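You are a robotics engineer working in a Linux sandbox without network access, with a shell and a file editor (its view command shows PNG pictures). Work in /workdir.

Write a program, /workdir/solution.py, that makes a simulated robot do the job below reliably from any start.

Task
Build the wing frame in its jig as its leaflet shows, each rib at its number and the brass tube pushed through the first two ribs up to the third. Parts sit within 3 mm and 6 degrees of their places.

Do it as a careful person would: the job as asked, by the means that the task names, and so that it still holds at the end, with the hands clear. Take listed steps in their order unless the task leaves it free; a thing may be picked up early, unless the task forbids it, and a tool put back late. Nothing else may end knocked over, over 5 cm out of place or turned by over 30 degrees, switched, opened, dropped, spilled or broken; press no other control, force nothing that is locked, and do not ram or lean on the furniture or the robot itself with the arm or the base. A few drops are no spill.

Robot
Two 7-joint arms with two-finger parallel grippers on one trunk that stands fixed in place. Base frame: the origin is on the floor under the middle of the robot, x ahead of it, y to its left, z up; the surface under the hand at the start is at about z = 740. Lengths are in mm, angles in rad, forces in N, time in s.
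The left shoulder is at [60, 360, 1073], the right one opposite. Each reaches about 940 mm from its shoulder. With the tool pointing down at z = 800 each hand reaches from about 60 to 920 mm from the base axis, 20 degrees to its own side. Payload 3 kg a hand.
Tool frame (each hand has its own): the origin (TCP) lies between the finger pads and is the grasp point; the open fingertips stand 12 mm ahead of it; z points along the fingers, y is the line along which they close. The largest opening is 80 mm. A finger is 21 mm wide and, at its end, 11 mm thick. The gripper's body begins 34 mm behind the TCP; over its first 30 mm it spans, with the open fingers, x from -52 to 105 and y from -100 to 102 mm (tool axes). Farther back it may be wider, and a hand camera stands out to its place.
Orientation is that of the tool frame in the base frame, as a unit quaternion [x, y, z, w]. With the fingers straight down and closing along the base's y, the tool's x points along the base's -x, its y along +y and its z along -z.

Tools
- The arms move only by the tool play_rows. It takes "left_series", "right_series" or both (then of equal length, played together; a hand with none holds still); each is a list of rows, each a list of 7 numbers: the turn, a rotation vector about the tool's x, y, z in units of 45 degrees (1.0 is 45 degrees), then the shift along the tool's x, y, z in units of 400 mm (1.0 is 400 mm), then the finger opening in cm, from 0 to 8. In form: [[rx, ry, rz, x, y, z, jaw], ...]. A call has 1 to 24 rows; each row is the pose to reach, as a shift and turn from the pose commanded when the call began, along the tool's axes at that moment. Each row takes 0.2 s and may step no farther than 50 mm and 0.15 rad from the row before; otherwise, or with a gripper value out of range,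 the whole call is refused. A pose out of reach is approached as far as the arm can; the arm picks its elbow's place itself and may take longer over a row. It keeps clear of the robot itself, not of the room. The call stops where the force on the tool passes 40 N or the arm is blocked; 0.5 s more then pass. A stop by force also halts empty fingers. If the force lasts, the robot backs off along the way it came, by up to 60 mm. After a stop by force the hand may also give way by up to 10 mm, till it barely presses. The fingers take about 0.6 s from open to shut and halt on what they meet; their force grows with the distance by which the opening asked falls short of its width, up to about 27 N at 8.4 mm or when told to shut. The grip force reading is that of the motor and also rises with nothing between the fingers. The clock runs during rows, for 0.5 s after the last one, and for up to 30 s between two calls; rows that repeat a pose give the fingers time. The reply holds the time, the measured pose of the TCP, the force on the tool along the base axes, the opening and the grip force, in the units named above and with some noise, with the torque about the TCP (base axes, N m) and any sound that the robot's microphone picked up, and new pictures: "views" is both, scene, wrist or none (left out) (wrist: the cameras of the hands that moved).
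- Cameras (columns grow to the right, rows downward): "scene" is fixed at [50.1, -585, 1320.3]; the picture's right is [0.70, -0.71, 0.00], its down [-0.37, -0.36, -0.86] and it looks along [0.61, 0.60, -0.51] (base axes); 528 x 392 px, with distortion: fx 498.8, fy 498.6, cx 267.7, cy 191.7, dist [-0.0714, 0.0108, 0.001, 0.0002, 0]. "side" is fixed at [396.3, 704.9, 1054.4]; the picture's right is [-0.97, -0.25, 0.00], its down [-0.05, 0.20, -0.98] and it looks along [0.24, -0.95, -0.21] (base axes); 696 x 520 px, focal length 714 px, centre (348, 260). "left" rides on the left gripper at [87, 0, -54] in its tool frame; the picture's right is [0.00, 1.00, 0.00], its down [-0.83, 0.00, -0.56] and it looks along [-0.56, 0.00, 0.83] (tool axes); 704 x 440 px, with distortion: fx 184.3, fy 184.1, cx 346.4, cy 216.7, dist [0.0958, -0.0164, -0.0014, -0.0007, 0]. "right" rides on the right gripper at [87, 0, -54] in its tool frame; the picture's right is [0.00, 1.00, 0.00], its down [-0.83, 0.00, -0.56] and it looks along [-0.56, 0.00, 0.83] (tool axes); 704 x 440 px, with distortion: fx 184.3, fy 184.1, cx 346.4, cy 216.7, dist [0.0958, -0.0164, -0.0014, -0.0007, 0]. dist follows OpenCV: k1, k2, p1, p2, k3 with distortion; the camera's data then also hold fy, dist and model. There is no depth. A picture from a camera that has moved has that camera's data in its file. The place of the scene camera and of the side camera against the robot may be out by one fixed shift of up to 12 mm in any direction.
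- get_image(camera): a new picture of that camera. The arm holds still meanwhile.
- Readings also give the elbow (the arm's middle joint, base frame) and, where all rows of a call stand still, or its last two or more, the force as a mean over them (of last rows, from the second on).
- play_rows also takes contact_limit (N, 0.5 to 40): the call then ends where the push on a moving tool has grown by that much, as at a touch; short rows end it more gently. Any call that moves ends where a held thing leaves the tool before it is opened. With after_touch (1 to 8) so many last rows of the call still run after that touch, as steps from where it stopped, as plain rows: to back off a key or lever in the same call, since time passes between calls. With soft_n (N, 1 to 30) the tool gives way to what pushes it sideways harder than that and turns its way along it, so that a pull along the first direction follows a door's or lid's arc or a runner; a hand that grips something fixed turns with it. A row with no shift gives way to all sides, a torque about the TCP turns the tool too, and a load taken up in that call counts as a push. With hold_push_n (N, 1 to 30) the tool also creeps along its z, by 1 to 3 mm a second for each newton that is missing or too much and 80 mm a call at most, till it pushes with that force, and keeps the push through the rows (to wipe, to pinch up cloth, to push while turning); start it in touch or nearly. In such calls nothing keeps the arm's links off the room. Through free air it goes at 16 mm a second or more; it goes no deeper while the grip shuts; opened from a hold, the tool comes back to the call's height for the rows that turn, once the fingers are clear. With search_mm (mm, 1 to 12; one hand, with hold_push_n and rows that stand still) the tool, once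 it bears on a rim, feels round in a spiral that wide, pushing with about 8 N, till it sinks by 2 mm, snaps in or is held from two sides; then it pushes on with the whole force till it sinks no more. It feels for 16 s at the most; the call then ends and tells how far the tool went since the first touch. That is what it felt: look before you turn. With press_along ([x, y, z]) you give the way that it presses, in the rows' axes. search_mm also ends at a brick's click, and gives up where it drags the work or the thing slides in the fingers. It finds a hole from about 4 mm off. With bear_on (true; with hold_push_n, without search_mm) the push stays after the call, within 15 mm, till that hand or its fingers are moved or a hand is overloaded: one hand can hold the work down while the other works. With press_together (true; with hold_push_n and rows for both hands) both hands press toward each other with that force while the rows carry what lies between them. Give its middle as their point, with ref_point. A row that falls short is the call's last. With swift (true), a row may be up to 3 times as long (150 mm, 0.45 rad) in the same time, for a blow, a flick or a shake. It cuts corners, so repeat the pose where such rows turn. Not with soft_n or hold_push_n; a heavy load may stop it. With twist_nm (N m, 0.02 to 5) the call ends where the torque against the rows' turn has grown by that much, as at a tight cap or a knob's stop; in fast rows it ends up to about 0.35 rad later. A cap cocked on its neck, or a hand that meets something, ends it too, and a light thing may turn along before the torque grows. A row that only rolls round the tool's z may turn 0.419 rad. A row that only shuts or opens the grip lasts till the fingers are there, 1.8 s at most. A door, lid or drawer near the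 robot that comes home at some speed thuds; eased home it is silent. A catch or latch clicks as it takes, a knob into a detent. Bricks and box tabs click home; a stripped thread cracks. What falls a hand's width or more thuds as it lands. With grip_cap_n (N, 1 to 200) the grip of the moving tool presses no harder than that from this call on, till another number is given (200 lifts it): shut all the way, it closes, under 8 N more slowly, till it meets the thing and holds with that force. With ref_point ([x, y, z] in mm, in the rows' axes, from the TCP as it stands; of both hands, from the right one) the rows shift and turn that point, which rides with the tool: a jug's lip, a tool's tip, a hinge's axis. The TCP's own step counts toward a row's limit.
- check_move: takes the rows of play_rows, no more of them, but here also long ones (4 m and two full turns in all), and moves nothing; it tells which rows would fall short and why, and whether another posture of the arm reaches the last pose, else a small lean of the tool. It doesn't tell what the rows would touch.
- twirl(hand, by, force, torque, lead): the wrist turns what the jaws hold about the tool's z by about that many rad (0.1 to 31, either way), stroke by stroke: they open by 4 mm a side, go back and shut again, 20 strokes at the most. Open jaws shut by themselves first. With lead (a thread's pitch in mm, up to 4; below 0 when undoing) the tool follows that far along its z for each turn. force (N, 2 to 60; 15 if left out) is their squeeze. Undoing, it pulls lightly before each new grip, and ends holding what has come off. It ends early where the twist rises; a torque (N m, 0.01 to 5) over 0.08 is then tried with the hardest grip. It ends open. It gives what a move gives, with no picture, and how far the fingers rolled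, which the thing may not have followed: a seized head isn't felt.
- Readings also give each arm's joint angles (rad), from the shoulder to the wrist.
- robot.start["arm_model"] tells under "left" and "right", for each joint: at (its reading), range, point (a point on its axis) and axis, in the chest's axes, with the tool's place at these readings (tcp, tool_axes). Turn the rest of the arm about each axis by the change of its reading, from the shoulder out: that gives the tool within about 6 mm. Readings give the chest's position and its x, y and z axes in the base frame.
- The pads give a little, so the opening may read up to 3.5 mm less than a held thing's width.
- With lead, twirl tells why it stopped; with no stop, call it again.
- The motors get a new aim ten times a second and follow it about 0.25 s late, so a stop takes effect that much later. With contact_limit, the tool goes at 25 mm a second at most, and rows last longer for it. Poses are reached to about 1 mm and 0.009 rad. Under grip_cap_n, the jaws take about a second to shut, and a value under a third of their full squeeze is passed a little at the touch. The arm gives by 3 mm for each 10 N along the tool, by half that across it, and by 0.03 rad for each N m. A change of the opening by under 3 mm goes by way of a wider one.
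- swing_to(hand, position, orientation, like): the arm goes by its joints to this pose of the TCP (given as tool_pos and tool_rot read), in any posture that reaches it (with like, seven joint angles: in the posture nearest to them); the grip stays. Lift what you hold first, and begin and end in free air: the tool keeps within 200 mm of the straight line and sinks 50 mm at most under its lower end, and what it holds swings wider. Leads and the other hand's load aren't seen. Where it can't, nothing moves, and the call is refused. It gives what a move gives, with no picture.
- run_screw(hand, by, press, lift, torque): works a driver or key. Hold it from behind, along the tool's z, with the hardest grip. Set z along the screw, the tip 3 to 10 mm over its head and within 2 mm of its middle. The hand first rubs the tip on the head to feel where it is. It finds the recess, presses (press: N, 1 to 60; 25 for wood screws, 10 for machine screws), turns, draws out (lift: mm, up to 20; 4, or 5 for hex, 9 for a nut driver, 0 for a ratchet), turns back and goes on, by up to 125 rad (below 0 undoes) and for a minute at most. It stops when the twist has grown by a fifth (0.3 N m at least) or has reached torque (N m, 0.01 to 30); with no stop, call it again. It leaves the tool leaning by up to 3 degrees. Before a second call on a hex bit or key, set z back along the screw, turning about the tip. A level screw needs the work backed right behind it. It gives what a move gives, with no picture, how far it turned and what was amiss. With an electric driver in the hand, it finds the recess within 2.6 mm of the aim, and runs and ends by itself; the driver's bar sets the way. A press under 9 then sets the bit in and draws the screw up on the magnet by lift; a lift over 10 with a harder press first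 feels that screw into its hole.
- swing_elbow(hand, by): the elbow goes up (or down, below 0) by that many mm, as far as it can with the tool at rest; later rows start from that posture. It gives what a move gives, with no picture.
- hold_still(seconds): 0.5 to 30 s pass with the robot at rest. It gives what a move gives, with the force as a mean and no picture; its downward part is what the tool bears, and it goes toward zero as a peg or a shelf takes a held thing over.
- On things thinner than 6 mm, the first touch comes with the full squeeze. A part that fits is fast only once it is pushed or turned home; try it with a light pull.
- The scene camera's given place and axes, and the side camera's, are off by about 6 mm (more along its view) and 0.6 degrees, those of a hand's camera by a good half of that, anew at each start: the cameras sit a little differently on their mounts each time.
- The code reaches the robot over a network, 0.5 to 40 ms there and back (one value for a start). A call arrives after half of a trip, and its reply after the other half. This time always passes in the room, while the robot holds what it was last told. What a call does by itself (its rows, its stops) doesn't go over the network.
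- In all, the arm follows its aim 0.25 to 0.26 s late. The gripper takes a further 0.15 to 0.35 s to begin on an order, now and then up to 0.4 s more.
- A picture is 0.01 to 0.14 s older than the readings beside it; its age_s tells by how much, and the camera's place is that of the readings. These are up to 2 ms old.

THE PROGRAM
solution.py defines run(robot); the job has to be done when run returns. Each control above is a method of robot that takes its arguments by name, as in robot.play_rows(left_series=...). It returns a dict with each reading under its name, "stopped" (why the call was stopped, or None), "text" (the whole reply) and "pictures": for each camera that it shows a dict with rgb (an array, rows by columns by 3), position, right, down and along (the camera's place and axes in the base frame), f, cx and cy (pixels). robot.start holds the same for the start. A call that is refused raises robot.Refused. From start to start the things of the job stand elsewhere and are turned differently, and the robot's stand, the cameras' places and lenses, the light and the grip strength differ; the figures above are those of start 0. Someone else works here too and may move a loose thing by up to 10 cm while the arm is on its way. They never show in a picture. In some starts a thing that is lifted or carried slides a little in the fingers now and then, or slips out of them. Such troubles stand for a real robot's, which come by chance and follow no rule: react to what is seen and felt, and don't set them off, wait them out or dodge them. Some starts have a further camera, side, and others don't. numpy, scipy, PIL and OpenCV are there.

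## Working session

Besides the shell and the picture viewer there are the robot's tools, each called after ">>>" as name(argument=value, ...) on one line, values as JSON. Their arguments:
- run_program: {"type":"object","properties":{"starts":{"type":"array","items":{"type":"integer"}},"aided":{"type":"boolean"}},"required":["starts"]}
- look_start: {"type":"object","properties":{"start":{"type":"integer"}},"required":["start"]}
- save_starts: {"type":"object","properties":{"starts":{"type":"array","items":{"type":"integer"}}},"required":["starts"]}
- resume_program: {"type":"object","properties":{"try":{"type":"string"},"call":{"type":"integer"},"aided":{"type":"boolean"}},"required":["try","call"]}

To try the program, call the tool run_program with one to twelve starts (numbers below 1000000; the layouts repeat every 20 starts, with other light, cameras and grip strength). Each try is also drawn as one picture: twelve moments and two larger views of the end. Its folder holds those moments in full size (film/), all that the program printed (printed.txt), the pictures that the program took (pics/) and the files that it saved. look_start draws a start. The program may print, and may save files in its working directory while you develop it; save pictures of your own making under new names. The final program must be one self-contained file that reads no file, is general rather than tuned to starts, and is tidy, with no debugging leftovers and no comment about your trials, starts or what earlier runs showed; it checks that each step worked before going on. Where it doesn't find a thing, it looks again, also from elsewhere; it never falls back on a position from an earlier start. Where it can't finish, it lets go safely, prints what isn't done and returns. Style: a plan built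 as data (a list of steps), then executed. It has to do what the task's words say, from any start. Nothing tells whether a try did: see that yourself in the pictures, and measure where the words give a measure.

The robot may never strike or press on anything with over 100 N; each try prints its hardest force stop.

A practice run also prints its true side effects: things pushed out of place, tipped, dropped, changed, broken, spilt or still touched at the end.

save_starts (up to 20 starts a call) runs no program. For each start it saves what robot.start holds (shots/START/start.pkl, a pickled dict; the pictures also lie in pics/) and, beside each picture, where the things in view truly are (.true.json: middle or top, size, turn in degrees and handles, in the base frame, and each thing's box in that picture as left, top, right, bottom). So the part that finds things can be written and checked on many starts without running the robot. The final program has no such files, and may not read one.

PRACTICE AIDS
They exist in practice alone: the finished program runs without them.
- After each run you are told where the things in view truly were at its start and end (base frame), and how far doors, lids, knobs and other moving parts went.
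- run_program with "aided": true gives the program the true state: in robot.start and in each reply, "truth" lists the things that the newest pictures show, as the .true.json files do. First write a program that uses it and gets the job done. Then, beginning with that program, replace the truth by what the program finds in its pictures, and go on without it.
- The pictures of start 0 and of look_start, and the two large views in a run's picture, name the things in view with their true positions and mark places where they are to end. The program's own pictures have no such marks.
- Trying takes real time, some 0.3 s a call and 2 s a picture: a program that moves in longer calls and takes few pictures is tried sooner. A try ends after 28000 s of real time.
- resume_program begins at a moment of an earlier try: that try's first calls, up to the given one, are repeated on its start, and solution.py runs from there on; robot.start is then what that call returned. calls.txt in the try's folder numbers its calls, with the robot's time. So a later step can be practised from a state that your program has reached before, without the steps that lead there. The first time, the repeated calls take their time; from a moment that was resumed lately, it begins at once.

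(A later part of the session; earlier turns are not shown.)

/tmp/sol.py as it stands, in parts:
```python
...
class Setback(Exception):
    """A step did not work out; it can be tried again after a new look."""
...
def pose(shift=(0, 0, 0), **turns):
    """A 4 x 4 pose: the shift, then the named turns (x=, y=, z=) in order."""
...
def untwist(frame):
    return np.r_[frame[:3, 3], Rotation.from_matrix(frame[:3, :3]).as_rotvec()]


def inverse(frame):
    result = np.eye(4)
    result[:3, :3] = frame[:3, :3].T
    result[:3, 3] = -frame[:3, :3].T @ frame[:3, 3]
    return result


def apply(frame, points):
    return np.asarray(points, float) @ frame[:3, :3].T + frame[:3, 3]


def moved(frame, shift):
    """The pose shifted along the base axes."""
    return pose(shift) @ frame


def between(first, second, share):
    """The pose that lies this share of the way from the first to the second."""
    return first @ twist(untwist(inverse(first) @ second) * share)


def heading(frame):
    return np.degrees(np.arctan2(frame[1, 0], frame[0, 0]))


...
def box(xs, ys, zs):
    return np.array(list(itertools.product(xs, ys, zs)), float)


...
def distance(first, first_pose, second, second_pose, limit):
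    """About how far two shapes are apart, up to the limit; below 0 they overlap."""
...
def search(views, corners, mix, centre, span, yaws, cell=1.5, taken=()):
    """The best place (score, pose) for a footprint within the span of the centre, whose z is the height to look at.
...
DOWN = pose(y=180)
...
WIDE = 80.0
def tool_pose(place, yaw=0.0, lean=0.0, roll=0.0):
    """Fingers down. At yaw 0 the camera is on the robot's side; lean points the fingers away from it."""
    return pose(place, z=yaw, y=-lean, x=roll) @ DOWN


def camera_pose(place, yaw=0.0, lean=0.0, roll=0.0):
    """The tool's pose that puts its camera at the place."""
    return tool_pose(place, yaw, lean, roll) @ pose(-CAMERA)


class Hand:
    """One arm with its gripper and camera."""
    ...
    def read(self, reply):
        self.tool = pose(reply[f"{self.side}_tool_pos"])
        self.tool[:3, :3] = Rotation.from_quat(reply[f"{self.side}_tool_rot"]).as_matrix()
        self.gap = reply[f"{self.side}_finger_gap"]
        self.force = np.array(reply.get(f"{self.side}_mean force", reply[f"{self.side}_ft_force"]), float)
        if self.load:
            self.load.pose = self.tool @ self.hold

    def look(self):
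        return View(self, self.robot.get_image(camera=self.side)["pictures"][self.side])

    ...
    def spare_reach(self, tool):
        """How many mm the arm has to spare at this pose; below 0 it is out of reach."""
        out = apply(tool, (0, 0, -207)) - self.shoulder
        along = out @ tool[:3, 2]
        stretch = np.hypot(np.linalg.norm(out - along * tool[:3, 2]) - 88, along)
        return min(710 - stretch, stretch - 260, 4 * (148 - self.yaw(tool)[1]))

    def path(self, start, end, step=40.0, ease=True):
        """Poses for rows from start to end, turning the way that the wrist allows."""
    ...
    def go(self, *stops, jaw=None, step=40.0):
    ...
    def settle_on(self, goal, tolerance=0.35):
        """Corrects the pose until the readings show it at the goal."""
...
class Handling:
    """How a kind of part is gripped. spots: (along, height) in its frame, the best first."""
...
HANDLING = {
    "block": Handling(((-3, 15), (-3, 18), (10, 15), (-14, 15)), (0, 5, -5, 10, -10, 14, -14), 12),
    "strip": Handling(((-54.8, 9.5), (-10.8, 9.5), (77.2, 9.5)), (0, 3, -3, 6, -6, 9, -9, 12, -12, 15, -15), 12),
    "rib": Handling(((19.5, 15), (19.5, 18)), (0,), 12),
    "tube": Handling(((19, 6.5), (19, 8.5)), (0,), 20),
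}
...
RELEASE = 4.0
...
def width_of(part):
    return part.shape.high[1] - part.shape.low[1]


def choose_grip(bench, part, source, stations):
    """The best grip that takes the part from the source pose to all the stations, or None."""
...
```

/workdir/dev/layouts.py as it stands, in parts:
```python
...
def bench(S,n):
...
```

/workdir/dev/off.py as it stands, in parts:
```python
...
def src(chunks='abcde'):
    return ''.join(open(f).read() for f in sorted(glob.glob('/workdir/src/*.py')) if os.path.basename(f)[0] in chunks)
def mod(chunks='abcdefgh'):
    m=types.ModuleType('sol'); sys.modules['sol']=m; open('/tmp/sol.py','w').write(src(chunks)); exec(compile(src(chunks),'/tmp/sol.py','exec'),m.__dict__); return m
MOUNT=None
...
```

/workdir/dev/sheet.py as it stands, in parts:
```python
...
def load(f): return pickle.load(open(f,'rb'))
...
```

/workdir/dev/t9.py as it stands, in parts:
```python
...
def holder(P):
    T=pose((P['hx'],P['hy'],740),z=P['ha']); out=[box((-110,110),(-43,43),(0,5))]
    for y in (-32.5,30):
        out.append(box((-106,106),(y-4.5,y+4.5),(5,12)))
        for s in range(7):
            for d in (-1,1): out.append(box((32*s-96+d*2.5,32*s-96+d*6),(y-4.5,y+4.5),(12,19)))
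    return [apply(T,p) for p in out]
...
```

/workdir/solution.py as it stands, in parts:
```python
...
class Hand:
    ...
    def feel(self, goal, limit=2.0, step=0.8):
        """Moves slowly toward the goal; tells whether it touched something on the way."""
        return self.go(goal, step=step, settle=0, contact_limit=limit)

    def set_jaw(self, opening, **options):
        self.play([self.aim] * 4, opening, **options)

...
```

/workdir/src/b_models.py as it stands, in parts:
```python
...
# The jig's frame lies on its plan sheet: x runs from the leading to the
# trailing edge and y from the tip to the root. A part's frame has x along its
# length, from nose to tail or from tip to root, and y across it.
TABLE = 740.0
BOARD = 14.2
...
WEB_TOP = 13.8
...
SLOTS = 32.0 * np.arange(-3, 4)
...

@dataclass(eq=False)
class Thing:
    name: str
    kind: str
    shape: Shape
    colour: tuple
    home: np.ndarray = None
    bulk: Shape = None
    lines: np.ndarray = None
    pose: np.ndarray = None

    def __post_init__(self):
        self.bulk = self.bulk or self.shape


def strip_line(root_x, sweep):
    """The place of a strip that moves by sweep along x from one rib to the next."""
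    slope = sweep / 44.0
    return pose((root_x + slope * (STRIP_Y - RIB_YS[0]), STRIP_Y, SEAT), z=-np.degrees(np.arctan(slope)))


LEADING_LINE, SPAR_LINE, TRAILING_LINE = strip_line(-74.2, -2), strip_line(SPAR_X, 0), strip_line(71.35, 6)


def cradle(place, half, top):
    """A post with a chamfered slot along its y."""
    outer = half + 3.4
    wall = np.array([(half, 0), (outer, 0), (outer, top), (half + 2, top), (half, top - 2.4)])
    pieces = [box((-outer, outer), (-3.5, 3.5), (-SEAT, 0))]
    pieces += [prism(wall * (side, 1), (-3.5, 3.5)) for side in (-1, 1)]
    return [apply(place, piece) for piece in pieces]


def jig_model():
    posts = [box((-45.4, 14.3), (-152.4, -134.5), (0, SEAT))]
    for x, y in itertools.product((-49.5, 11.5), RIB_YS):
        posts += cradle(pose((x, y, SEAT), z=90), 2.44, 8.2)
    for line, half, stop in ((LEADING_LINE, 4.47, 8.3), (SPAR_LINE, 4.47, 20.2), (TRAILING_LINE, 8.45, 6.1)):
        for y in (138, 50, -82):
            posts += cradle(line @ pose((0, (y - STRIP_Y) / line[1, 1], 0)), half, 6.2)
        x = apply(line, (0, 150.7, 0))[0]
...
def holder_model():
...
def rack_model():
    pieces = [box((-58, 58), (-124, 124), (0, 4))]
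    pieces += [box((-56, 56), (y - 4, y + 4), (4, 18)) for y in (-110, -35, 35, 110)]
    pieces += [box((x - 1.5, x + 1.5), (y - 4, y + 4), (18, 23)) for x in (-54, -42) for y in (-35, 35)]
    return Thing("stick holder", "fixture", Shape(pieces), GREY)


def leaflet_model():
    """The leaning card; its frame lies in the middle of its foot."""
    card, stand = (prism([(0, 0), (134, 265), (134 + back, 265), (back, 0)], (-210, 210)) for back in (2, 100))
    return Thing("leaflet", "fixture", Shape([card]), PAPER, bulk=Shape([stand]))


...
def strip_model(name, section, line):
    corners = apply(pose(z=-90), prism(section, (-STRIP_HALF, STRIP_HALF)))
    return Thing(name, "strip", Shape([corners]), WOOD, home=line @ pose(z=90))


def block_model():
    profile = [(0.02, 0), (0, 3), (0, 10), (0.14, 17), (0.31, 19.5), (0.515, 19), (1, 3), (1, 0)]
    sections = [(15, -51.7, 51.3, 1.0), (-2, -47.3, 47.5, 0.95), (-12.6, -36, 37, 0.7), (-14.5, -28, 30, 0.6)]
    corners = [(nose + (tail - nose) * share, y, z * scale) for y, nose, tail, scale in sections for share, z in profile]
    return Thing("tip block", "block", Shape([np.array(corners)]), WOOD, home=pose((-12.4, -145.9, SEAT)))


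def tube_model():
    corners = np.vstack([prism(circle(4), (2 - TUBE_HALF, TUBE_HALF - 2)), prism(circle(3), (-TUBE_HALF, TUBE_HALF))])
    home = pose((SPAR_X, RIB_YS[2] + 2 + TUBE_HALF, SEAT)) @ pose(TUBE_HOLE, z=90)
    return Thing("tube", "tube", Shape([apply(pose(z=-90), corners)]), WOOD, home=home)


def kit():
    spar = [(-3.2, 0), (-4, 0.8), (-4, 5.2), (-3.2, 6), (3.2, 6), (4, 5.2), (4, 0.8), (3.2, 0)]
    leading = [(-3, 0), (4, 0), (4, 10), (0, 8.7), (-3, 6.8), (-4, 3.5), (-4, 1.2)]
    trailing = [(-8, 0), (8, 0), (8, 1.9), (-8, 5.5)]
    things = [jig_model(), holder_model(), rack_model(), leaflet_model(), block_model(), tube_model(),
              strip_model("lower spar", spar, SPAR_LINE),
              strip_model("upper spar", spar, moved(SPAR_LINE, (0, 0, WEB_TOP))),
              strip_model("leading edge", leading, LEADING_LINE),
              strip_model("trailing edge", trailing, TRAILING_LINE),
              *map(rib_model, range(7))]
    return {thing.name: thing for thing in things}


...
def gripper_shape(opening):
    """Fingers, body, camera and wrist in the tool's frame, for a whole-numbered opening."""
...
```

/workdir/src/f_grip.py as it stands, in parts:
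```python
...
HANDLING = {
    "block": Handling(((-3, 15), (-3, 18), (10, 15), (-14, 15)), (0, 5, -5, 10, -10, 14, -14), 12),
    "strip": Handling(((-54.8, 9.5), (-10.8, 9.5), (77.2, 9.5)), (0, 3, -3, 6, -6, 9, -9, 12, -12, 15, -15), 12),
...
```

```bash
cd /workdir && cat > src/e_bench.py <<'E'


# ---------------------------------------------------------------- the bench

LYING = (3.0, 3.0, 0.4, 0.3, 0.3, 2.0)
ASKEW = (3.0, 3.0, 8.0, 0.3, 8.0, 3.0)
ROUGHLY = (10.0, 10.0, 10.0, 0.3, 0.3, 3.0)
RACK_PLACES = {"trailing edge": 48, "leading edge": 21, "lower spar": -2, "upper spar": -25}
JIG_VIEWS = (((-20, 0, 165), 0, -20), ((-120, 0, 95), 0, 20), ((-70, -50, 120), 40, 0),
             ((-20, -100, 110), 80, 10), ((-20, 100, 110), -80, 10))


class Bench:
    """The two hands, and what is known of the things before them."""

    def __init__(self, robot):
        self.things = kit()
        self.jig, self.holder, self.rack, self.leaflet = (
            self.things[name] for name in ("jig", "rib holder", "stick holder", "leaflet"))
        self.hands = [Hand(robot, "right"), Hand(robot, "left")]
        self.built = []
        self.calibrated = False

    def known(self, *but):
        return [thing for thing in self.things.values() if thing.pose is not None and thing not in but]

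    def home(self, part):
        return self.jig.pose @ part.home

    # ---- room to move

    def fits(self, shape, place, margin, *but):
        """Whether the shape, put there, keeps this far from the table and the things."""
        if apply(place, shape.corners)[:, 2].min() < TABLE + margin:
            return False
        return all(distance(shape, place, thing.bulk, thing.pose, margin) >= margin for thing in self.known(*but))

    def is_free(self, hand, tool, opening, margin=6.0):
        """Whether the hand, with what it holds, can stand at this pose in free air."""
        return (hand.spare_reach(tool) > -3 and self.fits(gripper_shape(round(opening)), tool, margin, hand.load)
                and (not hand.load or self.fits(hand.load.shape, tool @ hand.hold, margin, hand.load)))

    def travel(self, hand, goal, jaw=None):
        """Takes the hand to the goal by a clear way, after the other one has made room."""
        for other in self.hands:
            if other is not hand and goal is not hand.rest and np.abs(other.aim - other.rest).max() > 20:
                self.travel(other, other.rest)
        opening = hand.gap if jaw is None else max(jaw, hand.gap)
        near = np.linalg.norm((goal - hand.aim)[:3, 3]) < 150
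        for height, back in ((0, 0), (835, 0), (890, 0), (950, 0), (950, 70), (1000, 150))[1 - near:]:
            ups = [moved(tool, (0, 0, max(0, height - tool[2, 3]))) for tool in (hand.aim, goal)]
            over = [moved(tool, (-back, 0, 0)) for tool in ups]
            if all(self.is_free(hand, tool, opening, 4.0) for tool in hand.path(*over, 20, ease=False)):
                if height:
                    hand.go(ups[0], over[0])
                return hand.go(over[1], ups[1], goal, jaw=jaw)
        raise Setback(f"no clear way for the {hand.side} hand")

    # ---- looking

    def look_from(self, hand, tools, enough=99):
        """Pictures from those of the poses that the hand can take."""
        views = []
        for tool in tools:
            if len(views) < enough and hand.spare_reach(tool) > 0 and self.is_free(hand, tool, WIDE):
                self.travel(hand, tool, WIDE)
                views.append(hand.look())
        return views

    def fit(self, views, thing, spread=LYING, reaches=(6, 3, 2), calibrate=False):
        """Refines a thing's pose; the parts in the jig move with it."""
        before = thing.pose
        share = fit(views, thing, spread, self.known(thing), reaches, calibrate)
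        for part in self.built if thing is self.jig else ():
            part.pose = thing.pose @ inverse(before) @ part.pose
        note("fit", thing.name, len(views), share, thing.pose, "moved", inverse(before) @ thing.pose)
        return share

    def spot(self, views, thing, places, span, turns, level=0.0, mix=(1, 0, 0), cell=1.5):
        """Searches round each of the places for the thing's footprint, and moves the thing to the best."""
        taken = [apply(other.pose, other.shape.corners) for other in self.known(thing)
                 if other.kind != "fixture" and thing.kind != "fixture"]
        found = []
        for place in places:
            score, best = search(views, thing.bulk.corners, mix, place[:3, 3] + (0, 0, level), span,
                                 heading(place) + np.asarray(turns), cell, taken)
            found.append((score, moved(best, (0, 0, -level))))
        score, thing.pose = max(found, key=lambda item: item[0])
        note("spot", thing.name, score, thing.pose)
        return score

    def face(self, views, thing, spread=LYING, reaches=(8, 4, 2)):
        """Fits the thing as it is and turned end for end, and keeps the better."""
        middle = (thing.bulk.low + thing.bulk.high) * (1, 1, 0)
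        results = []
        for thing.pose in (thing.pose, thing.pose @ pose(middle, z=180)):
            results.append((fit(views, thing, spread, self.known(thing), reaches), thing.pose))
        share, thing.pose = max(results, key=lambda item: item[0])
        note("face", thing.name, [r[0] for r in results], thing.pose)
        return share

    def survey(self, shift=0.0):
        """Looks over the whole bench and finds every thing anew."""
        views = []
        for hand in self.hands:
            views += self.look_from(hand, [camera_pose((680 - shift, y * hand.sign + shift, 1000), -90 * hand.sign, -22)
                                           for y in (285, 165, 45)])
        for thing in self.things.values():
            thing.pose = None
        self.find_fixtures(views)
        if not self.calibrated:
            self.calibrate(views)
            self.find_fixtures(views)
        for part in self.things.values():
            if part.kind != "fixture" and part not in self.built:
                self.find_part(views, part)
        for fixture in (self.rack, self.holder):
            self.fit(views, fixture)

    def find_fixtures(self, views):
        built, self.built = self.built, []
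        score = self.spot(views, self.jig, [pose((650, -50, TABLE + BOARD))], (200, 300), range(-90, 90, 2), 0, (0, 0.5, 1), 3)
        share = self.face(views, self.jig, ROUGHLY, (10, 6, 3))
        self.built = built
        for part in built:
            part.pose = self.home(part)
        if score < 0.3 or share < 0.4:
            raise Setback("the jig was not found")
        behind = pose(apply(self.jig.pose, (180, 0, -BOARD)))
        self.spot(views, self.rack, [behind], 120, range(-30, 31, 2), 4, (0.5, 1, 0), 2)
        self.fit(views, self.rack)
        self.spot(views, self.holder, [pose((620, 150, TABLE))], (170, 230), range(-90, 90, 2), 5, (0.5, 1, 0), 2)
        self.fit(views, self.holder)
        foot = box((0, 12), (-210, 210), (0, 1))
        self.leaflet.pose = search(views, foot, (0.3, 0, 1), apply(self.rack.pose, (80, 90, 0)), (100, 130), range(-15, 16), 2)[1]
        self.fit(views, self.leaflet, (15, 15, 0.1, 0.1, 0.3, 3), (12, 8, 4, 2))

    def calibrate(self, overview):
        """Finds how each hand's camera sits on its mount, from pictures of the jig."""
        for hand in self.hands[::-1]:
            middle = self.jig.pose @ pose((0, 20 + 80 * hand.sign, 0))
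            overview = overview + self.look_from(hand, [middle @ camera_pose(*view) for view in JIG_VIEWS])
        for hand, spread in zip(self.hands, (ROUGHLY, (0.003,) * 6)):
            views = [view for view in overview if view.hand is hand]
            if self.fit(views, self.jig, spread, (10, 6, 3, 2), calibrate=True) < 0.8:
                raise Setback("the pictures of the jig do not agree")
            note("mount", hand.side, hand.mount_error)
        self.calibrated = True

    def find_part(self, views, part):
        """Looks for a part where it is kept, and else anywhere on the bench."""
        if part.kind == "strip":
            place = self.rack.pose @ pose((RACK_PLACES[part.name], 0, 18), z=90)
            score = self.spot(views, part, [place], (8, 15), np.arange(-3, 3.1, 0.5), 3)
            share = self.fit(views, part)
        elif part.kind == "rib":
            score = self.spot(views, part, [self.holder.pose @ pose((x, -15.5, 12), z=90) for x in SLOTS], 3, [0], 4)
            share = self.fit(views, part)
        elif part.kind == "block":
            score = self.spot(views, part, [pose((740, 100, TABLE))], (170, 270), range(0, 360, 4), 4)
            share = self.face(views, part)
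        else:
            places = [self.rack.pose @ pose((-48, 0, z), z=90) for z in (4, 13, 22)]
            score = self.spot(views, part, places, (70, 120), range(-90, 90, 3))
            share = self.fit(views, part, ASKEW)
E
python - <<'E'
s=open('/workdir/src/b_models.py').read()
s=s.replace('''    things = [jig_model(), holder_model(), rack_model(), leaflet_model(), block_model(), tube_model(),
              strip_model("lower spar", spar, SPAR_LINE),
              strip_model("upper spar", spar, moved(SPAR_LINE, (0, 0, WEB_TOP))),
              strip_model("leading edge", leading, LEADING_LINE),
              strip_model("trailing edge", trailing, TRAILING_LINE),
              *map(rib_model, range(7))]''','''    things = [jig_model(), holder_model(), rack_model(), leaflet_model(),
              strip_model("trailing edge", trailing, TRAILING_LINE),
              strip_model("leading edge", leading, LEADING_LINE),
              strip_model("lower spar", spar, SPAR_LINE),
              strip_model("upper spar", spar, moved(SPAR_LINE, (0, 0, WEB_TOP))),
              *map(rib_model, range(7)), block_model(), tube_model()]''')
open('/workdir/src/b_models.py','w').write(s)
s=open('/workdir/src/f_grip.py').read()
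s=s.replace('''    "tube": Handling(((19, 6.5), (19, 8.5)), (0,), 20),''','''    "tube": Handling(((19, 6.5), (19, 8.5), (17, 6.5), (17, 8.5)), (0, 5, -5, 10, -10), 20),''')
s+='''

@dataclass
class Rake:
    """Open fingers that go down behind a part at start and pull it along to end."""
    hand: Hand
    start: np.ndarray
    end: np.ndarray
    opening: float


def choose_rake(bench, part, shift):
    """A way to pull the part by the shift along its y, toward the robot, or None."""
    side, half = np.sign(shift), width_of(part) / 2
    opening, alongs = (WIDE, (-25, 25, 0)) if part.kind == "strip" else (30, (0,))
    fingers = gripper_shape(round(opening))
    for lean, facing, hand, along, level in itertools.product(
            (0, 8, 16, 20, 25, 30, 35, 40), (1, -1), bench.hands, alongs, (3, 5, 7)):
        def tool_at(back):
            return tool_pose((along, -side * back, level), -90 * side * facing, lean * facing) @ pose((-10.5 * facing, 0, -12))
        if level > part.shape.high[2] - 2 or hand.spare_reach(part.pose @ tool_at(half + 4)) < 5:
            continue
        touch = next(back for back in np.arange(0, half + 20, 0.5)
                     if distance(fingers, tool_at(back), part.shape, np.eye(4), 1) > 0)
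        start, end = (part.pose @ tool_at(back) for back in (max(touch, half - 3) + 2, touch - abs(shift)))
        if all(bench.fits(fingers, between(start, end, share), 1.2, part) for share in np.linspace(0, 1, 6)):
            note("rake", hand.side, lean, facing, along, level, touch)
            return Rake(hand, start, end, opening)
    return None


@dataclass
class Route:
    """How a part gets to its place: raked into reach first, or set down on the way, where need be."""
    grip: Grip
    rake: Rake = None
    rest: np.ndarray = None


def rests_for(bench, part):
    """Where the part can be set down for a new grip."""
    if part.kind == "block":
        return [bench.jig.pose @ pose((-13, 3, 0), z=-90)]
    if part.kind == "tube":
        return [bench.rack.pose @ pose((-48, 0, 22), z=90)]
    return []


def choose_route(bench, part, stations):
    """The least awkward way to take the part to the stations."""
    toward = -np.sign(part.pose[0, 1])
    targets = [(0.0, stations, None)] + [(12.0, [rest], rest) for rest in rests_for(bench, part)
                                         if np.linalg.norm((rest - part.pose)[:3, 3]) > 15]
    options = []
    for shift in range(0, 60, 4):
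        if options and min(option[0] for option in options) < 10 + 4 * (shift > 0) + 0.05 * shift:
            break
        if shift == 4:
            continue
        source = part.pose @ pose((0, toward * shift, 0))
        if shift and (part.kind in ("rib", "tube") or not bench.fits(part.shape, moved(source, (0, 0, 2.5)), 1, part)):
            break
        for extra, goals, rest in targets:
            grip = choose_grip(bench, part, source, goals)
            if grip:
                options.append((grip.cost + extra + 8 * (shift > 0) + 0.05 * shift, shift, Route(grip, None, rest)))
    for cost, shift, route in sorted(options, key=lambda option: option[0]):
        route.rake = choose_rake(bench, part, toward * shift) if shift else None
        if route.rake or not shift:
            note("route", part.name, cost, shift, route.rest is not None, describe(route.grip))
            return route
    raise Setback(f"there is no room to grip the {part.name}")
'''
open('/workdir/src/f_grip.py','w').write(s)
E
cat > dev/notes.py <<'E'


import time as _time
_T0 = _time.time()
def _fmt(a):
    if isinstance(a, np.ndarray) and a.shape == (4, 4):
        return "[%.2f %.2f %.2f | %.2f %.2f %.2f]" % (*a[:3, 3], *Rotation.from_matrix(a[:3, :3]).as_euler("ZYX", degrees=True)[::-1])
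    if isinstance(a, (np.ndarray, list, tuple)):
        return "(" + " ".join(_fmt(b) for b in a) + ")"
    if isinstance(a, (float, np.floating)):
        return "%.2f" % a
    return str(a)
LOG = open("log.txt", "w")
QUIET = set()
def note(*a):
    if a[0] not in QUIET:
        print("%4.0f #%d" % (_time.time() - _T0, CALLS[0]), *map(_fmt, a), file=LOG, flush=True)
CALLS = [0]
def describe(g):
    e = Rotation.from_matrix((inverse(g.hold) @ DOWN)[:3, :3]).as_euler('ZYX', degrees=True); r = np.degrees(np.linalg.norm(untwist(g.pick @ g.hold)[3:]))
    return '%s%s x%.0f z%.1f l%.0f r%.0f o%.0f c%.0f' % (g.hand.side[0].upper(), 'f' if abs(e[0]) > 90 else '', *inverse(g.hold)[[0, 2], 3], -e[1], r, g.opening, g.cost)
E
python - <<'E'
s=open('/workdir/dev/off.py').read()
s=s.replace("def mod(chunks='abcdefgh'):\n    m=types.ModuleType('sol'); sys.modules['sol']=m; open('/tmp/sol.py','w').write(src(chunks)); exec(compile(src(chunks),'/tmp/sol.py','exec'),m.__dict__); return m",
"def mod(chunks='abcdefgh'):\n    m=types.ModuleType('sol'); sys.modules['sol']=m; t=src(chunks)+open('/workdir/dev/notes.py').read().replace('open(\"log.txt\", \"w\")','__import__(\"sys\").stdout'); open('/tmp/sol.py','w').write(t); exec(compile(t,'/tmp/sol.py','exec'),m.__dict__); return m")
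open('/workdir/dev/off.py','w').write(s)
E
cat > dev/t18.py <<'E'
from layouts import *
S=mod('abcdef'); pose=S.pose
out=[]
S.note=lambda *a: out.append(' '.join(map(S._fmt,a[1:])))
for n in map(int,sys.argv[1:]):
    B=bench(S,n); K=B.things; t0=time.time(); out.clear()
    for nm in ['tip block','lower spar','leading edge','trailing edge',*[f'rib {k}' for k in range(1,8)],'upper spar','tube']:
        p=K[nm]; home=B.jig.pose@p.home
        st=[home] if nm!='tube' else [home@pose((x,0,0)) for x in (42,95)]
        if nm[:3] in('tip','lea','tra','tub'):
            try:
                r=S.choose_route(B,p,st)
                if r.rest is not None: p.pose=r.rest; S.choose_route(B,p,st)
            except S.Setback as e: out.append('FAIL '+nm)
        p.pose=home; B.built.append(p)
    print(n,'%.0fs'%(time.time()-t0),' | '.join(out).replace('.00','').replace('False ','').replace(' edge',''),flush=True)
E
export OMP_NUM_THREADS=1; (python dev/t18.py 0 1 2 3 4 5 6 7 8 9 > /tmp/a.txt &  python dev/t18.py 10 11 12 13 14 15 16 17 18 19 > /tmp/b.txt; wait); cat /tmp/a.txt /tmp/b.txt
```

```text
0 13s FAIL tip block | right 0 1 -25 7 4.50 | leading 23.73 8 R x-55 z9.5 l0 r15 o23 c15 | right 16 1 -25 3 3.50 | trailing 27.60 40 R x-55 z9.5 l0 r12 o22 c18 | tube 9.33 0 R x17 z6.5 l0 r0 o20 c9
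1 7s tip block 18.71 0 Lf x-3 z18.0 l-8 r0 o42 c19 | right 20 1 -25 5 6 | leading 24.37 8 R x-55 z9.5 l0 r15 o23 c16 | right 35 -1 -25 3 3.50 | trailing 29.08 40 R x-55 z9.5 l0 r12 o22 c19 | FAIL tube
2 17s left 0 1 0 3 15 | tip block 12.33 20 R x-3 z15.0 l0 r0 o42 c3 | right 0 1 -25 7 4.50 | leading 23.73 8 R x-55 z9.5 l0 r15 o23 c15 | right 16 1 -25 3 3.50 | trailing 27.60 40 R x-55 z9.5 l0 r12 o22 c18 | tube 9.33 0 R x17 z6.5 l0 r0 o20 c9
3 7s FAIL tip block | right 16 1 -25 5 5.50 | leading 15.81 16 R x-55 z9.5 l0 r3 o21 c7 | right 25 1 -25 3 3.50 | trailing 18.33 36 R x-55 z9.5 l0 r6 o29 c9 | tube 14 0 R x17 z6.5 l0 r0 o13 c14
4 19s left 8 1 0 3 16 | tip block 16.94 56 R x-3 z15.0 l0 r0 o42 c6 | right 0 1 -25 7 4.50 | leading 21.53 12 R x-55 z9.5 l0 r12 o22 c13 | right 8 1 25 3 3.50 | trailing 27.60 40 R x-55 z9.5 l0 r12 o22 c18 | tube 9.33 0 R x17 z6.5 l0 r0 o20 c9
5 14s tip block 26.33 0 True L x-3 z18.0 l-16 r0 o42 c14 | tip block 9 0 Rf x-3 z15.0 l0 r0 o38 c9 | right 0 1 -25 7 4.50 | leading 21 16 R x-55 z9.5 l0 r9 o18 c12 | right 8 1 -25 3 3.50 | trailing 24.93 32 R x-55 z9.5 l0 r15 o29 c15 | tube 8 0 R x19 z6.5 l0 r0 o13 c8
6 15s left 0 1 0 3 15 | tip block 12.33 20 L x-3 z15.0 l0 r0 o42 c3 | right 0 1 -25 7 4.50 | leading 18.60 16 R x-55 z9.5 l0 r6 o17 c10 | right 8 1 -25 3 3.50 | trailing 20.33 36 R x-55 z9.5 l0 r9 o29 c11 | tube 11 0 R x17 z6.5 l0 r0 o16 c11
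7 10s FAIL tip block | right 0 1 -25 7 4.50 | leading 20.80 12 R x-55 z9.5 l0 r9 o18 c12 | right 8 1 -25 3 3.50 | trailing 24.40 36 R x-55 z9.5 l0 r12 o25 c15 | tube 8 0 R x19 z6.5 l0 r0 o13 c8
8 10s FAIL tip block | right 0 1 -25 7 4.50 | leading 18.60 16 R x-55 z9.5 l0 r6 o17 c10 | right 8 1 -25 3 3.50 | trailing 20.33 36 R x-55 z9.5 l0 r9 o29 c11 | FAIL tube
9 15s left 16 -1 0 3 17 | tip block 37.84 44 R x-3 z18.0 l8 r5 o34 c28 | right 0 1 -25 7 4.50 | leading 23.73 8 R x-55 z9.5 l0 r15 o23 c15 | right 16 1 -25 3 3.50 | trailing 27.60 40 R x-55 z9.5 l0 r12 o22 c18 | tube 9.33 0 R x17 z6.5 l0 r0 o20 c9
10 12s left 0 1 0 3 15 | tip block 17.29 16 Lf x-3 z15.0 l0 r0 o42 c8 | right 8 1 -25 7 4.50 | leading 21 16 R x-55 z9.5 l0 r9 o18 c12 | right 16 1 -25 3 3.50 | trailing 24.40 36 R x-55 z9.5 l0 r12 o25 c15 | tube 8 0 R x19 z6.5 l0 r0 o13 c8
11 8s tip block 23.91 0 True L x-3 z18.0 l0 r5 o43 c12 | tip block 9 0 Rf x-3 z15.0 l0 r0 o38 c9 | right 0 1 -25 7 4.50 | leading 14.53 16 R x-55 z9.5 l0 r3 o21 c6 | right 8 1 -25 3 3.50 | trailing 19.80 40 R x-55 z9.5 l0 r6 o25 c10 | tube 11 0 R x17 z6.5 l0 r0 o16 c11
12 6s FAIL tip block | right 8 1 -25 7 4.50 | leading 14.53 16 R x-55 z9.5 l0 r3 o21 c6 | right 16 1 -25 3 3.50 | trailing 19.80 40 R x-55 z9.5 l0 r6 o25 c10 | tube 5 0 R x19 z6.5 l0 r0 o16 c5
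13 13s left 8 1 0 3 16 | tip block 22.30 28 R x-3 z18.0 l8 r0 o42 c13 | right 0 1 -25 7 4.50 | leading 23.73 8 R x-55 z9.5 l0 r15 o23 c15 | right 16 1 -25 3 3.50 | trailing 27.60 40 R x-55 z9.5 l0 r12 o22 c18 | tube 3.33 0 R x19 z6.5 l0 r0 o20 c3
14 7s FAIL tip block | right 16 1 -25 5 5.50 | leading 21 16 R x-55 z9.5 l0 r9 o18 c12 | right 25 1 -25 3 3.50 | trailing 24.40 36 R x-55 z9.5 l0 r12 o25 c15 | tube 8 0 R x19 z6.5 l0 r0 o13 c8
15 15s tip block 18.97 0 Lf x10 z15.0 l0 r0 o42 c19 | right 0 1 -25 7 4.50 | leading 18.60 16 R x-55 z9.5 l0 r6 o17 c10 | right 8 1 -25 3 3.50 | trailing 20.33 36 R x-55 z9.5 l0 r9 o29 c11 | tube 8 0 R x19 z6.5 l0 r0 o13 c8
16 9s FAIL tip block | right 8 1 -25 7 4.50 | leading 23.73 8 R x-55 z9.5 l0 r15 o23 c15 | right 20 1 -25 3 3.50 | trailing 27.60 40 R x-55 z9.5 l0 r12 o22 c18 | FAIL tube
17 14s left 0 1 0 3 15 | tip block 17.38 40 R x-3 z15.0 l0 r0 o42 c7 | right 0 1 -25 7 4.50 | leading 19.13 12 R x-55 z9.5 l0 r9 o22 c11 | right 8 1 -25 3 3.50 | trailing 24.40 36 R x-55 z9.5 l0 r12 o25 c15 | tube 14 0 R x17 z6.5 l0 r0 o13 c14
18 15s left 0 1 0 3 15 | tip block 27.80 12 Lf x-3 z18.0 l0 r5 o39 c19 | right 0 1 -25 7 4.50 | leading 23.73 8 R x-55 z9.5 l0 r15 o23 c15 | right 16 1 -25 3 3.50 | trailing 27.60 40 R x-55 z9.5 l0 r12 o22 c18 | tube 9.33 0 R x17 z6.5 l0 r0 o20 c9
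19 6s tip block 25.44 0 True L x-3 z18.0 l-16 r0 o42 c13 | tip block 9 0 Rf x-3 z15.0 l0 r0 o38 c9 | right 16 1 -25 5 5.50 | leading 19.77 16 R x-55 z9.5 l0 r3 o21 c11 | right 30 -1 -25 3 3.50 | trailing 21.99 36 R x-55 z9.5 l0 r9 o29 c12 | tube 12.77 0 R x17 z6.5 l0 r0 o16 c13
```

```bash
cd /workdir && python - <<'E'
s=open('/workdir/src/f_grip.py').read()
s=s.replace('''        return [bench.jig.pose @ pose((-13, 3, 0), z=-90)]''','''        return [bench.jig.pose @ pose((x, y, 0), z=turn)
                for x, y, turn in ((-13, 3, -90), (-15, -19, 90), (42, -16, -90), (42, -16, 90))]''')
s=s.replace("((-3, 15), (-3, 18), (10, 15), (-14, 15))","((-3, 15), (-3, 18), (-17, 18), (12, 18))")
s=s.replace('''    targets = [(0.0, stations, None)] + [(12.0, [rest], rest) for rest in rests_for(bench, part)
                                         if np.linalg.norm((rest - part.pose)[:3, 3]) > 15]
''','''    targets = [(0.0, stations, None)]
    rests = rests_for(bench, part)
    if all(np.linalg.norm((rest - part.pose)[:3, 3]) > 15 for rest in rests):
        onward = [(choose_grip(bench, part, rest, stations), rest) for rest in rests]
        targets += [(6 + grip.cost, [rest], rest) for grip, rest in onward if grip]
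''')
open('/workdir/src/f_grip.py','w').write(s)
E
sed -i "s/if nm\[:3\] in('tip','lea','tra','tub'):/if nm[:3] in os.environ.get('W','tip lea tra tub'):/" dev/t18.py
export OMP_NUM_THREADS=1 W=tip; (python dev/t18.py 0 1 2 3 4 5 6 7 8 9 > /tmp/a.txt &  python dev/t18.py 10 11 12 13 14 15 16 17 18 19 > /tmp/b.txt; wait); cat /tmp/a.txt /tmp/b.txt
```

```text
0 7s FAIL tip block
1 7s tip block 18.71 0 Lf x-3 z18.0 l-8 r0 o42 c19
2 3s left 0 1 0 3 15 | tip block 12.33 20 R x-3 z15.0 l0 r0 o42 c3
3 3s tip block 31.07 0 True Lf x-17 z18.0 l8 r0 o42 c16 | tip block 9.33 0 R x-17 z18.0 l0 r0 o42 c9
4 9s left 8 1 0 3 16 | tip block 16.94 56 R x-3 z15.0 l0 r0 o42 c6
5 8s tip block 29.33 0 True L x-3 z18.0 l-16 r0 o42 c14 | tip block 9 0 Rf x-3 z15.0 l0 r0 o38 c9
6 5s left 0 1 0 3 15 | tip block 12.33 20 L x-3 z15.0 l0 r0 o42 c3
7 3s left 0 1 0 3 15 | tip block 37.47 16 True Lf x-17 z18.0 l0 r0 o42 c13 | tip block 9.33 0 R x-17 z18.0 l0 r0 o42 c9
8 6s left 8 1 0 3 16 | tip block 38.92 32 Lf x-17 z18.0 l-8 r5 o36 c29
9 7s left 16 -1 0 3 17 | tip block 31.40 44 R x-17 z18.0 l0 r5 o39 c21
10 5s left 0 1 0 3 15 | tip block 17.29 16 Lf x-3 z15.0 l0 r0 o42 c8
11 5s tip block 26.91 0 True L x-3 z18.0 l0 r5 o43 c12 | tip block 9 0 Rf x-3 z15.0 l0 r0 o38 c9
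12 4s FAIL tip block
13 4s left 8 1 0 3 16 | tip block 22.30 28 R x-3 z18.0 l8 r0 o42 c13
14 6s left 16 1 0 3 17 | tip block 39.47 56 True Lf x-17 z18.0 l0 r0 o42 c13 | tip block 9.33 0 R x-17 z18.0 l0 r0 o42 c9
15 4s tip block 22.22 0 Lf x12 z18.0 l0 r0 o42 c22
16 4s FAIL tip block
17 6s left 0 1 0 3 15 | tip block 17.38 40 R x-3 z15.0 l0 r0 o42 c7
18 5s left 0 1 0 3 15 | tip block 27.74 20 Lf x-17 z18.0 l0 r0 o34 c19
19 5s tip block 28.44 0 True L x-3 z18.0 l-16 r0 o42 c13 | tip block 9 0 Rf x-3 z15.0 l0 r0 o38 c9
```

```bash
cd /workdir && cat > src/g_steps.py <<'E'


# ---------------------------------------------------------------- handling the parts

IN_HAND = (2.0, 0.3, 2.0, 0.3, 2.0, 0.3)


def glance(bench, hand, tool, rise=75.0, enough=3):
    """Pictures from above a pose of the tool and from both sides of it."""
    return bench.look_from(hand, [moved(tool @ pose((-20, aside, 0)), (0, 0, up))
                                  for up, asides in ((rise, (60, -60, 0)), (rise + 45, (-110, 110, 30, -30)))
                                  for aside in asides], enough)


def study(bench, part, route):
    """Takes a close look at the part and its neighbours."""
    views = glance(bench, route.grip.hand, part.pose @ route.grip.pick)
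    share = bench.fit(views, part, ASKEW if part.kind == "tube" else LYING)
    if share < 0.6:
        raise Setback(f"the {part.name} is not where it was")
    for other in bench.known(part, bench.leaflet, bench.jig, *bench.built):
        if distance(part.shape, part.pose, other.bulk, other.pose, 25) < 25:
            bench.fit(views, other)


def rake(bench, stroke):
    hand = stroke.hand
    bench.travel(hand, moved(stroke.start, (0, 0, 35)), stroke.opening)
    hand.settle_on(moved(stroke.start, (0, 0, 14)))
    try:
        if hand.feel(stroke.start, 2.0, 1.5):
            raise Setback("the fingers found no room behind the part")
        hand.settle_on(stroke.start)
        if hand.feel(stroke.end, 2.5, 2.0):
            raise Setback("the part would not slide")
    finally:
        hand.go(hand.aim @ pose((0, 0, -40)))


def pick(bench, part, grip):
    hand, tool = grip.hand, part.pose @ grip.pick
    above = tool @ pose((0, 0, grip.pick[2, 3] - part.shape.high[2] - 20))
    bench.travel(hand, moved(above, (0, 0, 15)), round(grip.opening))
    hand.settle_on(above)
    if hand.feel(tool, 2.5, 1.5):
        note("blocked", inverse(tool) @ hand.tool, hand.force)
        hand.go(above)
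        raise Setback(f"the fingers met something beside the {part.name}")
    hand.settle_on(tool)
    middle = (grip.pick[0, 3], 0, part.shape.high[2] / 2)
    slip = apply(inverse(hand.tool) @ part.pose, middle) - apply(grip.hold, middle)
    hand.set_jaw(0, grip_cap_n=HANDLING[part.kind].force)
    note("gripped", part.name, hand.gap, slip, hand.force)
    if not -4 < hand.gap - width_of(part) < 1.5 or hand.gap < 0.7:
        hand.set_jaw(round(grip.opening))
        hand.go(above)
        raise Setback(f"the fingers missed the {part.name}")
    hand.load, hand.hold = part, moved(grip.hold, slip * (1, 0, 1))
    hand.go(moved(hand.aim, (0, 0, 35)), step=10.0)


def check_hold(bench, hand):
    """Looks at the jig and at the held part."""
    view, part = hand.look(), hand.load
    if bench.fit([view], bench.jig, (2, 2, 0.5, 0.05, 0.05, 1)) < 0.6:
        raise Setback("the jig is not where it was")
    share = bench.fit([view], part, IN_HAND)
    part.pose = hand.tool @ hand.hold


def let_go(hand):
    part = hand.load
    hand.load = None
    hand.set_jaw(width_of(part) + RELEASE)
    hand.go(moved(hand.aim, (0, 0, 35)), step=10.0)


def set_down(bench, hand, rest):
    tool = rest @ inverse(hand.hold)
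    bench.travel(hand, moved(tool, (0, 0, 40)))
    hand.settle_on(moved(tool, (0, 0, 24)))
    hand.feel(moved(tool, (0, 0, -1.5)), 1.5, 1.5)
    note("set down", inverse(rest) @ hand.load.pose, hand.force)
    let_go(hand)


ENTRY = {"tip block": 14, "lower spar": 22, "leading edge": 16, "trailing edge": 10, "upper spar": 9}
POKES = ((0, 0), (1, 0), (-1, 0), (0, 1), (0, -1), (2, 0), (-2, 0))


def seat(bench, hand):
    part = hand.load
    bench.travel(hand, moved(bench.home(part) @ inverse(hand.hold), (0, 0, 32)))
    check_hold(bench, hand)
    home = bench.home(part)
    for along, across in POKES:
        tool = home @ pose((along, across, 0)) @ inverse(hand.hold)
        hand.settle_on(moved(tool, (0, 0, ENTRY.get(part.name, 12))))
        touched = hand.feel(moved(tool, (0, 0, -1.5)), 2.0, 1.0)
        off = inverse(home) @ part.pose
        note("poke", along, across, touched, off, hand.force @ home[:3, :3])
        if off[2, 3] < 1.2:
            break
    let_go(hand)


def confirm(bench, hand, part):
    views = glance(bench, hand, moved(hand.aim, (0, 0, -35)), 60, 2)
    part.pose = bench.home(part)
    bench.fit(views, bench.jig, (2, 2, 0.5, 0.05, 0.05, 1))
    share = bench.fit(views, part, (3, 3, 3, 3, 3, 3))
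    note("PLACED", part.name, share, inverse(bench.home(part)) @ part.pose)
    bench.built.append(part)


def fetch(bench, part, stations):
    """Gets the part into a hand that can take it to the stations; gives that hand."""
    for _ in range(5):
        study(bench, part, choose_route(bench, part, stations))
        route = choose_route(bench, part, stations)
        if route.rake:
            rake(bench, route.rake)
            part.pose = moved(part.pose, (route.rake.end - route.rake.start)[:3, 3] * 0.95)
            continue
        pick(bench, part, route.grip)
        if route.rest is None:
            return route.grip.hand
        set_down(bench, route.grip.hand, route.rest)
    raise Setback(f"the {part.name} could not be brought into reach")


def lay(bench, part):
    hand = fetch(bench, part, [bench.home(part)])
    seat(bench, hand)
    confirm(bench, hand, part)
E
cat > dev/hook.py <<'E'


import pickle, traceback
class Spy:
    def __init__(self, robot): self.r = robot; self.start = robot.start
    def __getattr__(self, name):
        f = getattr(self.r, name)
        def g(**k):
            CALLS[0] += 1
            rep = f(**k)
            if rep.get("stopped"): note("stopped", rep["stopped"])
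            if "sound" in rep["text"].lower() or "heard" in rep["text"].lower(): note("SOUND", [l for l in rep["text"].split("\n") if "sound" in l.lower() or "heard" in l.lower()])
            return rep
        return g
def run(robot):
    bench = Bench(Spy(robot))
    try:
        bench.survey()
        for name in NAMES:
            lay(bench, bench.things[name])
    except Exception:
        note(traceback.format_exc())
    for hand in bench.hands:
        hand.go(moved(hand.aim, (0, 0, 60)))
        bench.travel(hand, hand.rest)
E
cat > dev/build.sh <<'E'
cd /workdir; cat src/*.py dev/notes.py dev/hook.py > solution.py; echo "$1" >> solution.py; python -m py_compile solution.py
E
sh dev/build.sh 'NAMES=["tip block","lower spar","leading edge","trailing edge"]'
```

```text
(no output)
```

>>> run_program(starts=[2], aided=true)

```text
start 2: the program ran to its end; ended at 316 s after 179 calls; force stops 0; side effects: none; picture: runs/013_start2/film.png
truly, at the start (base frame, mm): wing jig middle [539.0, -220.0, 763.0], turned -90.0 degrees; first rib middle [542.0, 94.0, 762.0], turned -16.0 degrees; second rib middle [634.0, 66.0, 762.0], turned -16.0 degrees; third rib middle [479.0, 107.0, 762.0], turned -16.0 degrees; fourth rib middle [571.0, 79.0, 762.0], turned -16.0 degrees; fifth rib middle [447.0, 112.0, 762.0], turned -16.0 degrees; sixth rib middle [601.0, 67.0, 762.0], turned -16.0 degrees; seventh rib middle [508.0, 91.0, 762.0], turned -16.0 degrees; spruce spar middle [700.0, -220.0, 761.0], turned -90.0 degrees; spruce spar middle [723.0, -220.0, 761.0], turned -90.0 degrees; balsa leading edge middle [746.0, -220.0, 763.0], turned -90.0 degrees; balsa trailing edge middle [773.0, -220.0, 761.0], turned -90.0 degrees;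 brass joiner tube middle [677.0, -220.0, 762.0], turned -90.0 degrees; balsa tip block middle [721.0, 39.0, 750.0], turned -15.0 degrees; rib holder middle [538.0, 79.0, 749.0], turned -16.0 degrees; brass nose weight middle [480.0, -520.0, 752.0], turned -90.0 degrees
truly, at the end (base frame, mm): wing jig middle [539.0, -220.0, 763.0], turned -90.0 degrees; first rib middle [542.0, 94.0, 762.0], turned -16.0 degrees; second rib middle [634.0, 66.0, 762.0], turned -16.0 degrees; third rib middle [479.0, 107.0, 762.0], turned -16.0 degrees; fourth rib middle [571.0, 79.0, 762.0], turned -16.0 degrees; fifth rib middle [447.0, 112.0, 762.0], turned -16.0 degrees; sixth rib middle [601.0, 67.0, 762.0], turned -16.0 degrees; seventh rib middle [508.0, 91.0, 762.0], turned -16.0 degrees; spruce spar middle [700.0, -220.0, 761.0], turned -90.0 degrees; spruce spar middle [505.0, -204.0, 770.0], turned -90.0 degrees; balsa leading edge middle [746.0, -220.0, 763.0], turned -90.0 degrees; balsa trailing edge middle [773.0, -220.0, 761.0], turned -90.0 degrees; brass joiner tube middle [677.0, -220.0, 762.0], turned -90.0 degrees; balsa tip block middle [526.0, -366.0, 777.0], turned -90.0 degrees; brass nose weight middle [480.0, -520.0, 752.0], turned -90.0 degrees; brown mailer right back ear middle [454.0, 430.0, 741.0], turned to 0.0 degrees (shut 90.0, open 0.0)
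truly, parts that move: brown mailer right back ear turns from 90 (shut) to 0 (open) degrees: 0 at the start, 0 to 0 on the way, 0 at the end; brown mailer right outer wall turns from 90 (shut) to 0 (open) degrees: -0 at the start, -0 to -0 on the way, -0 at the end
```

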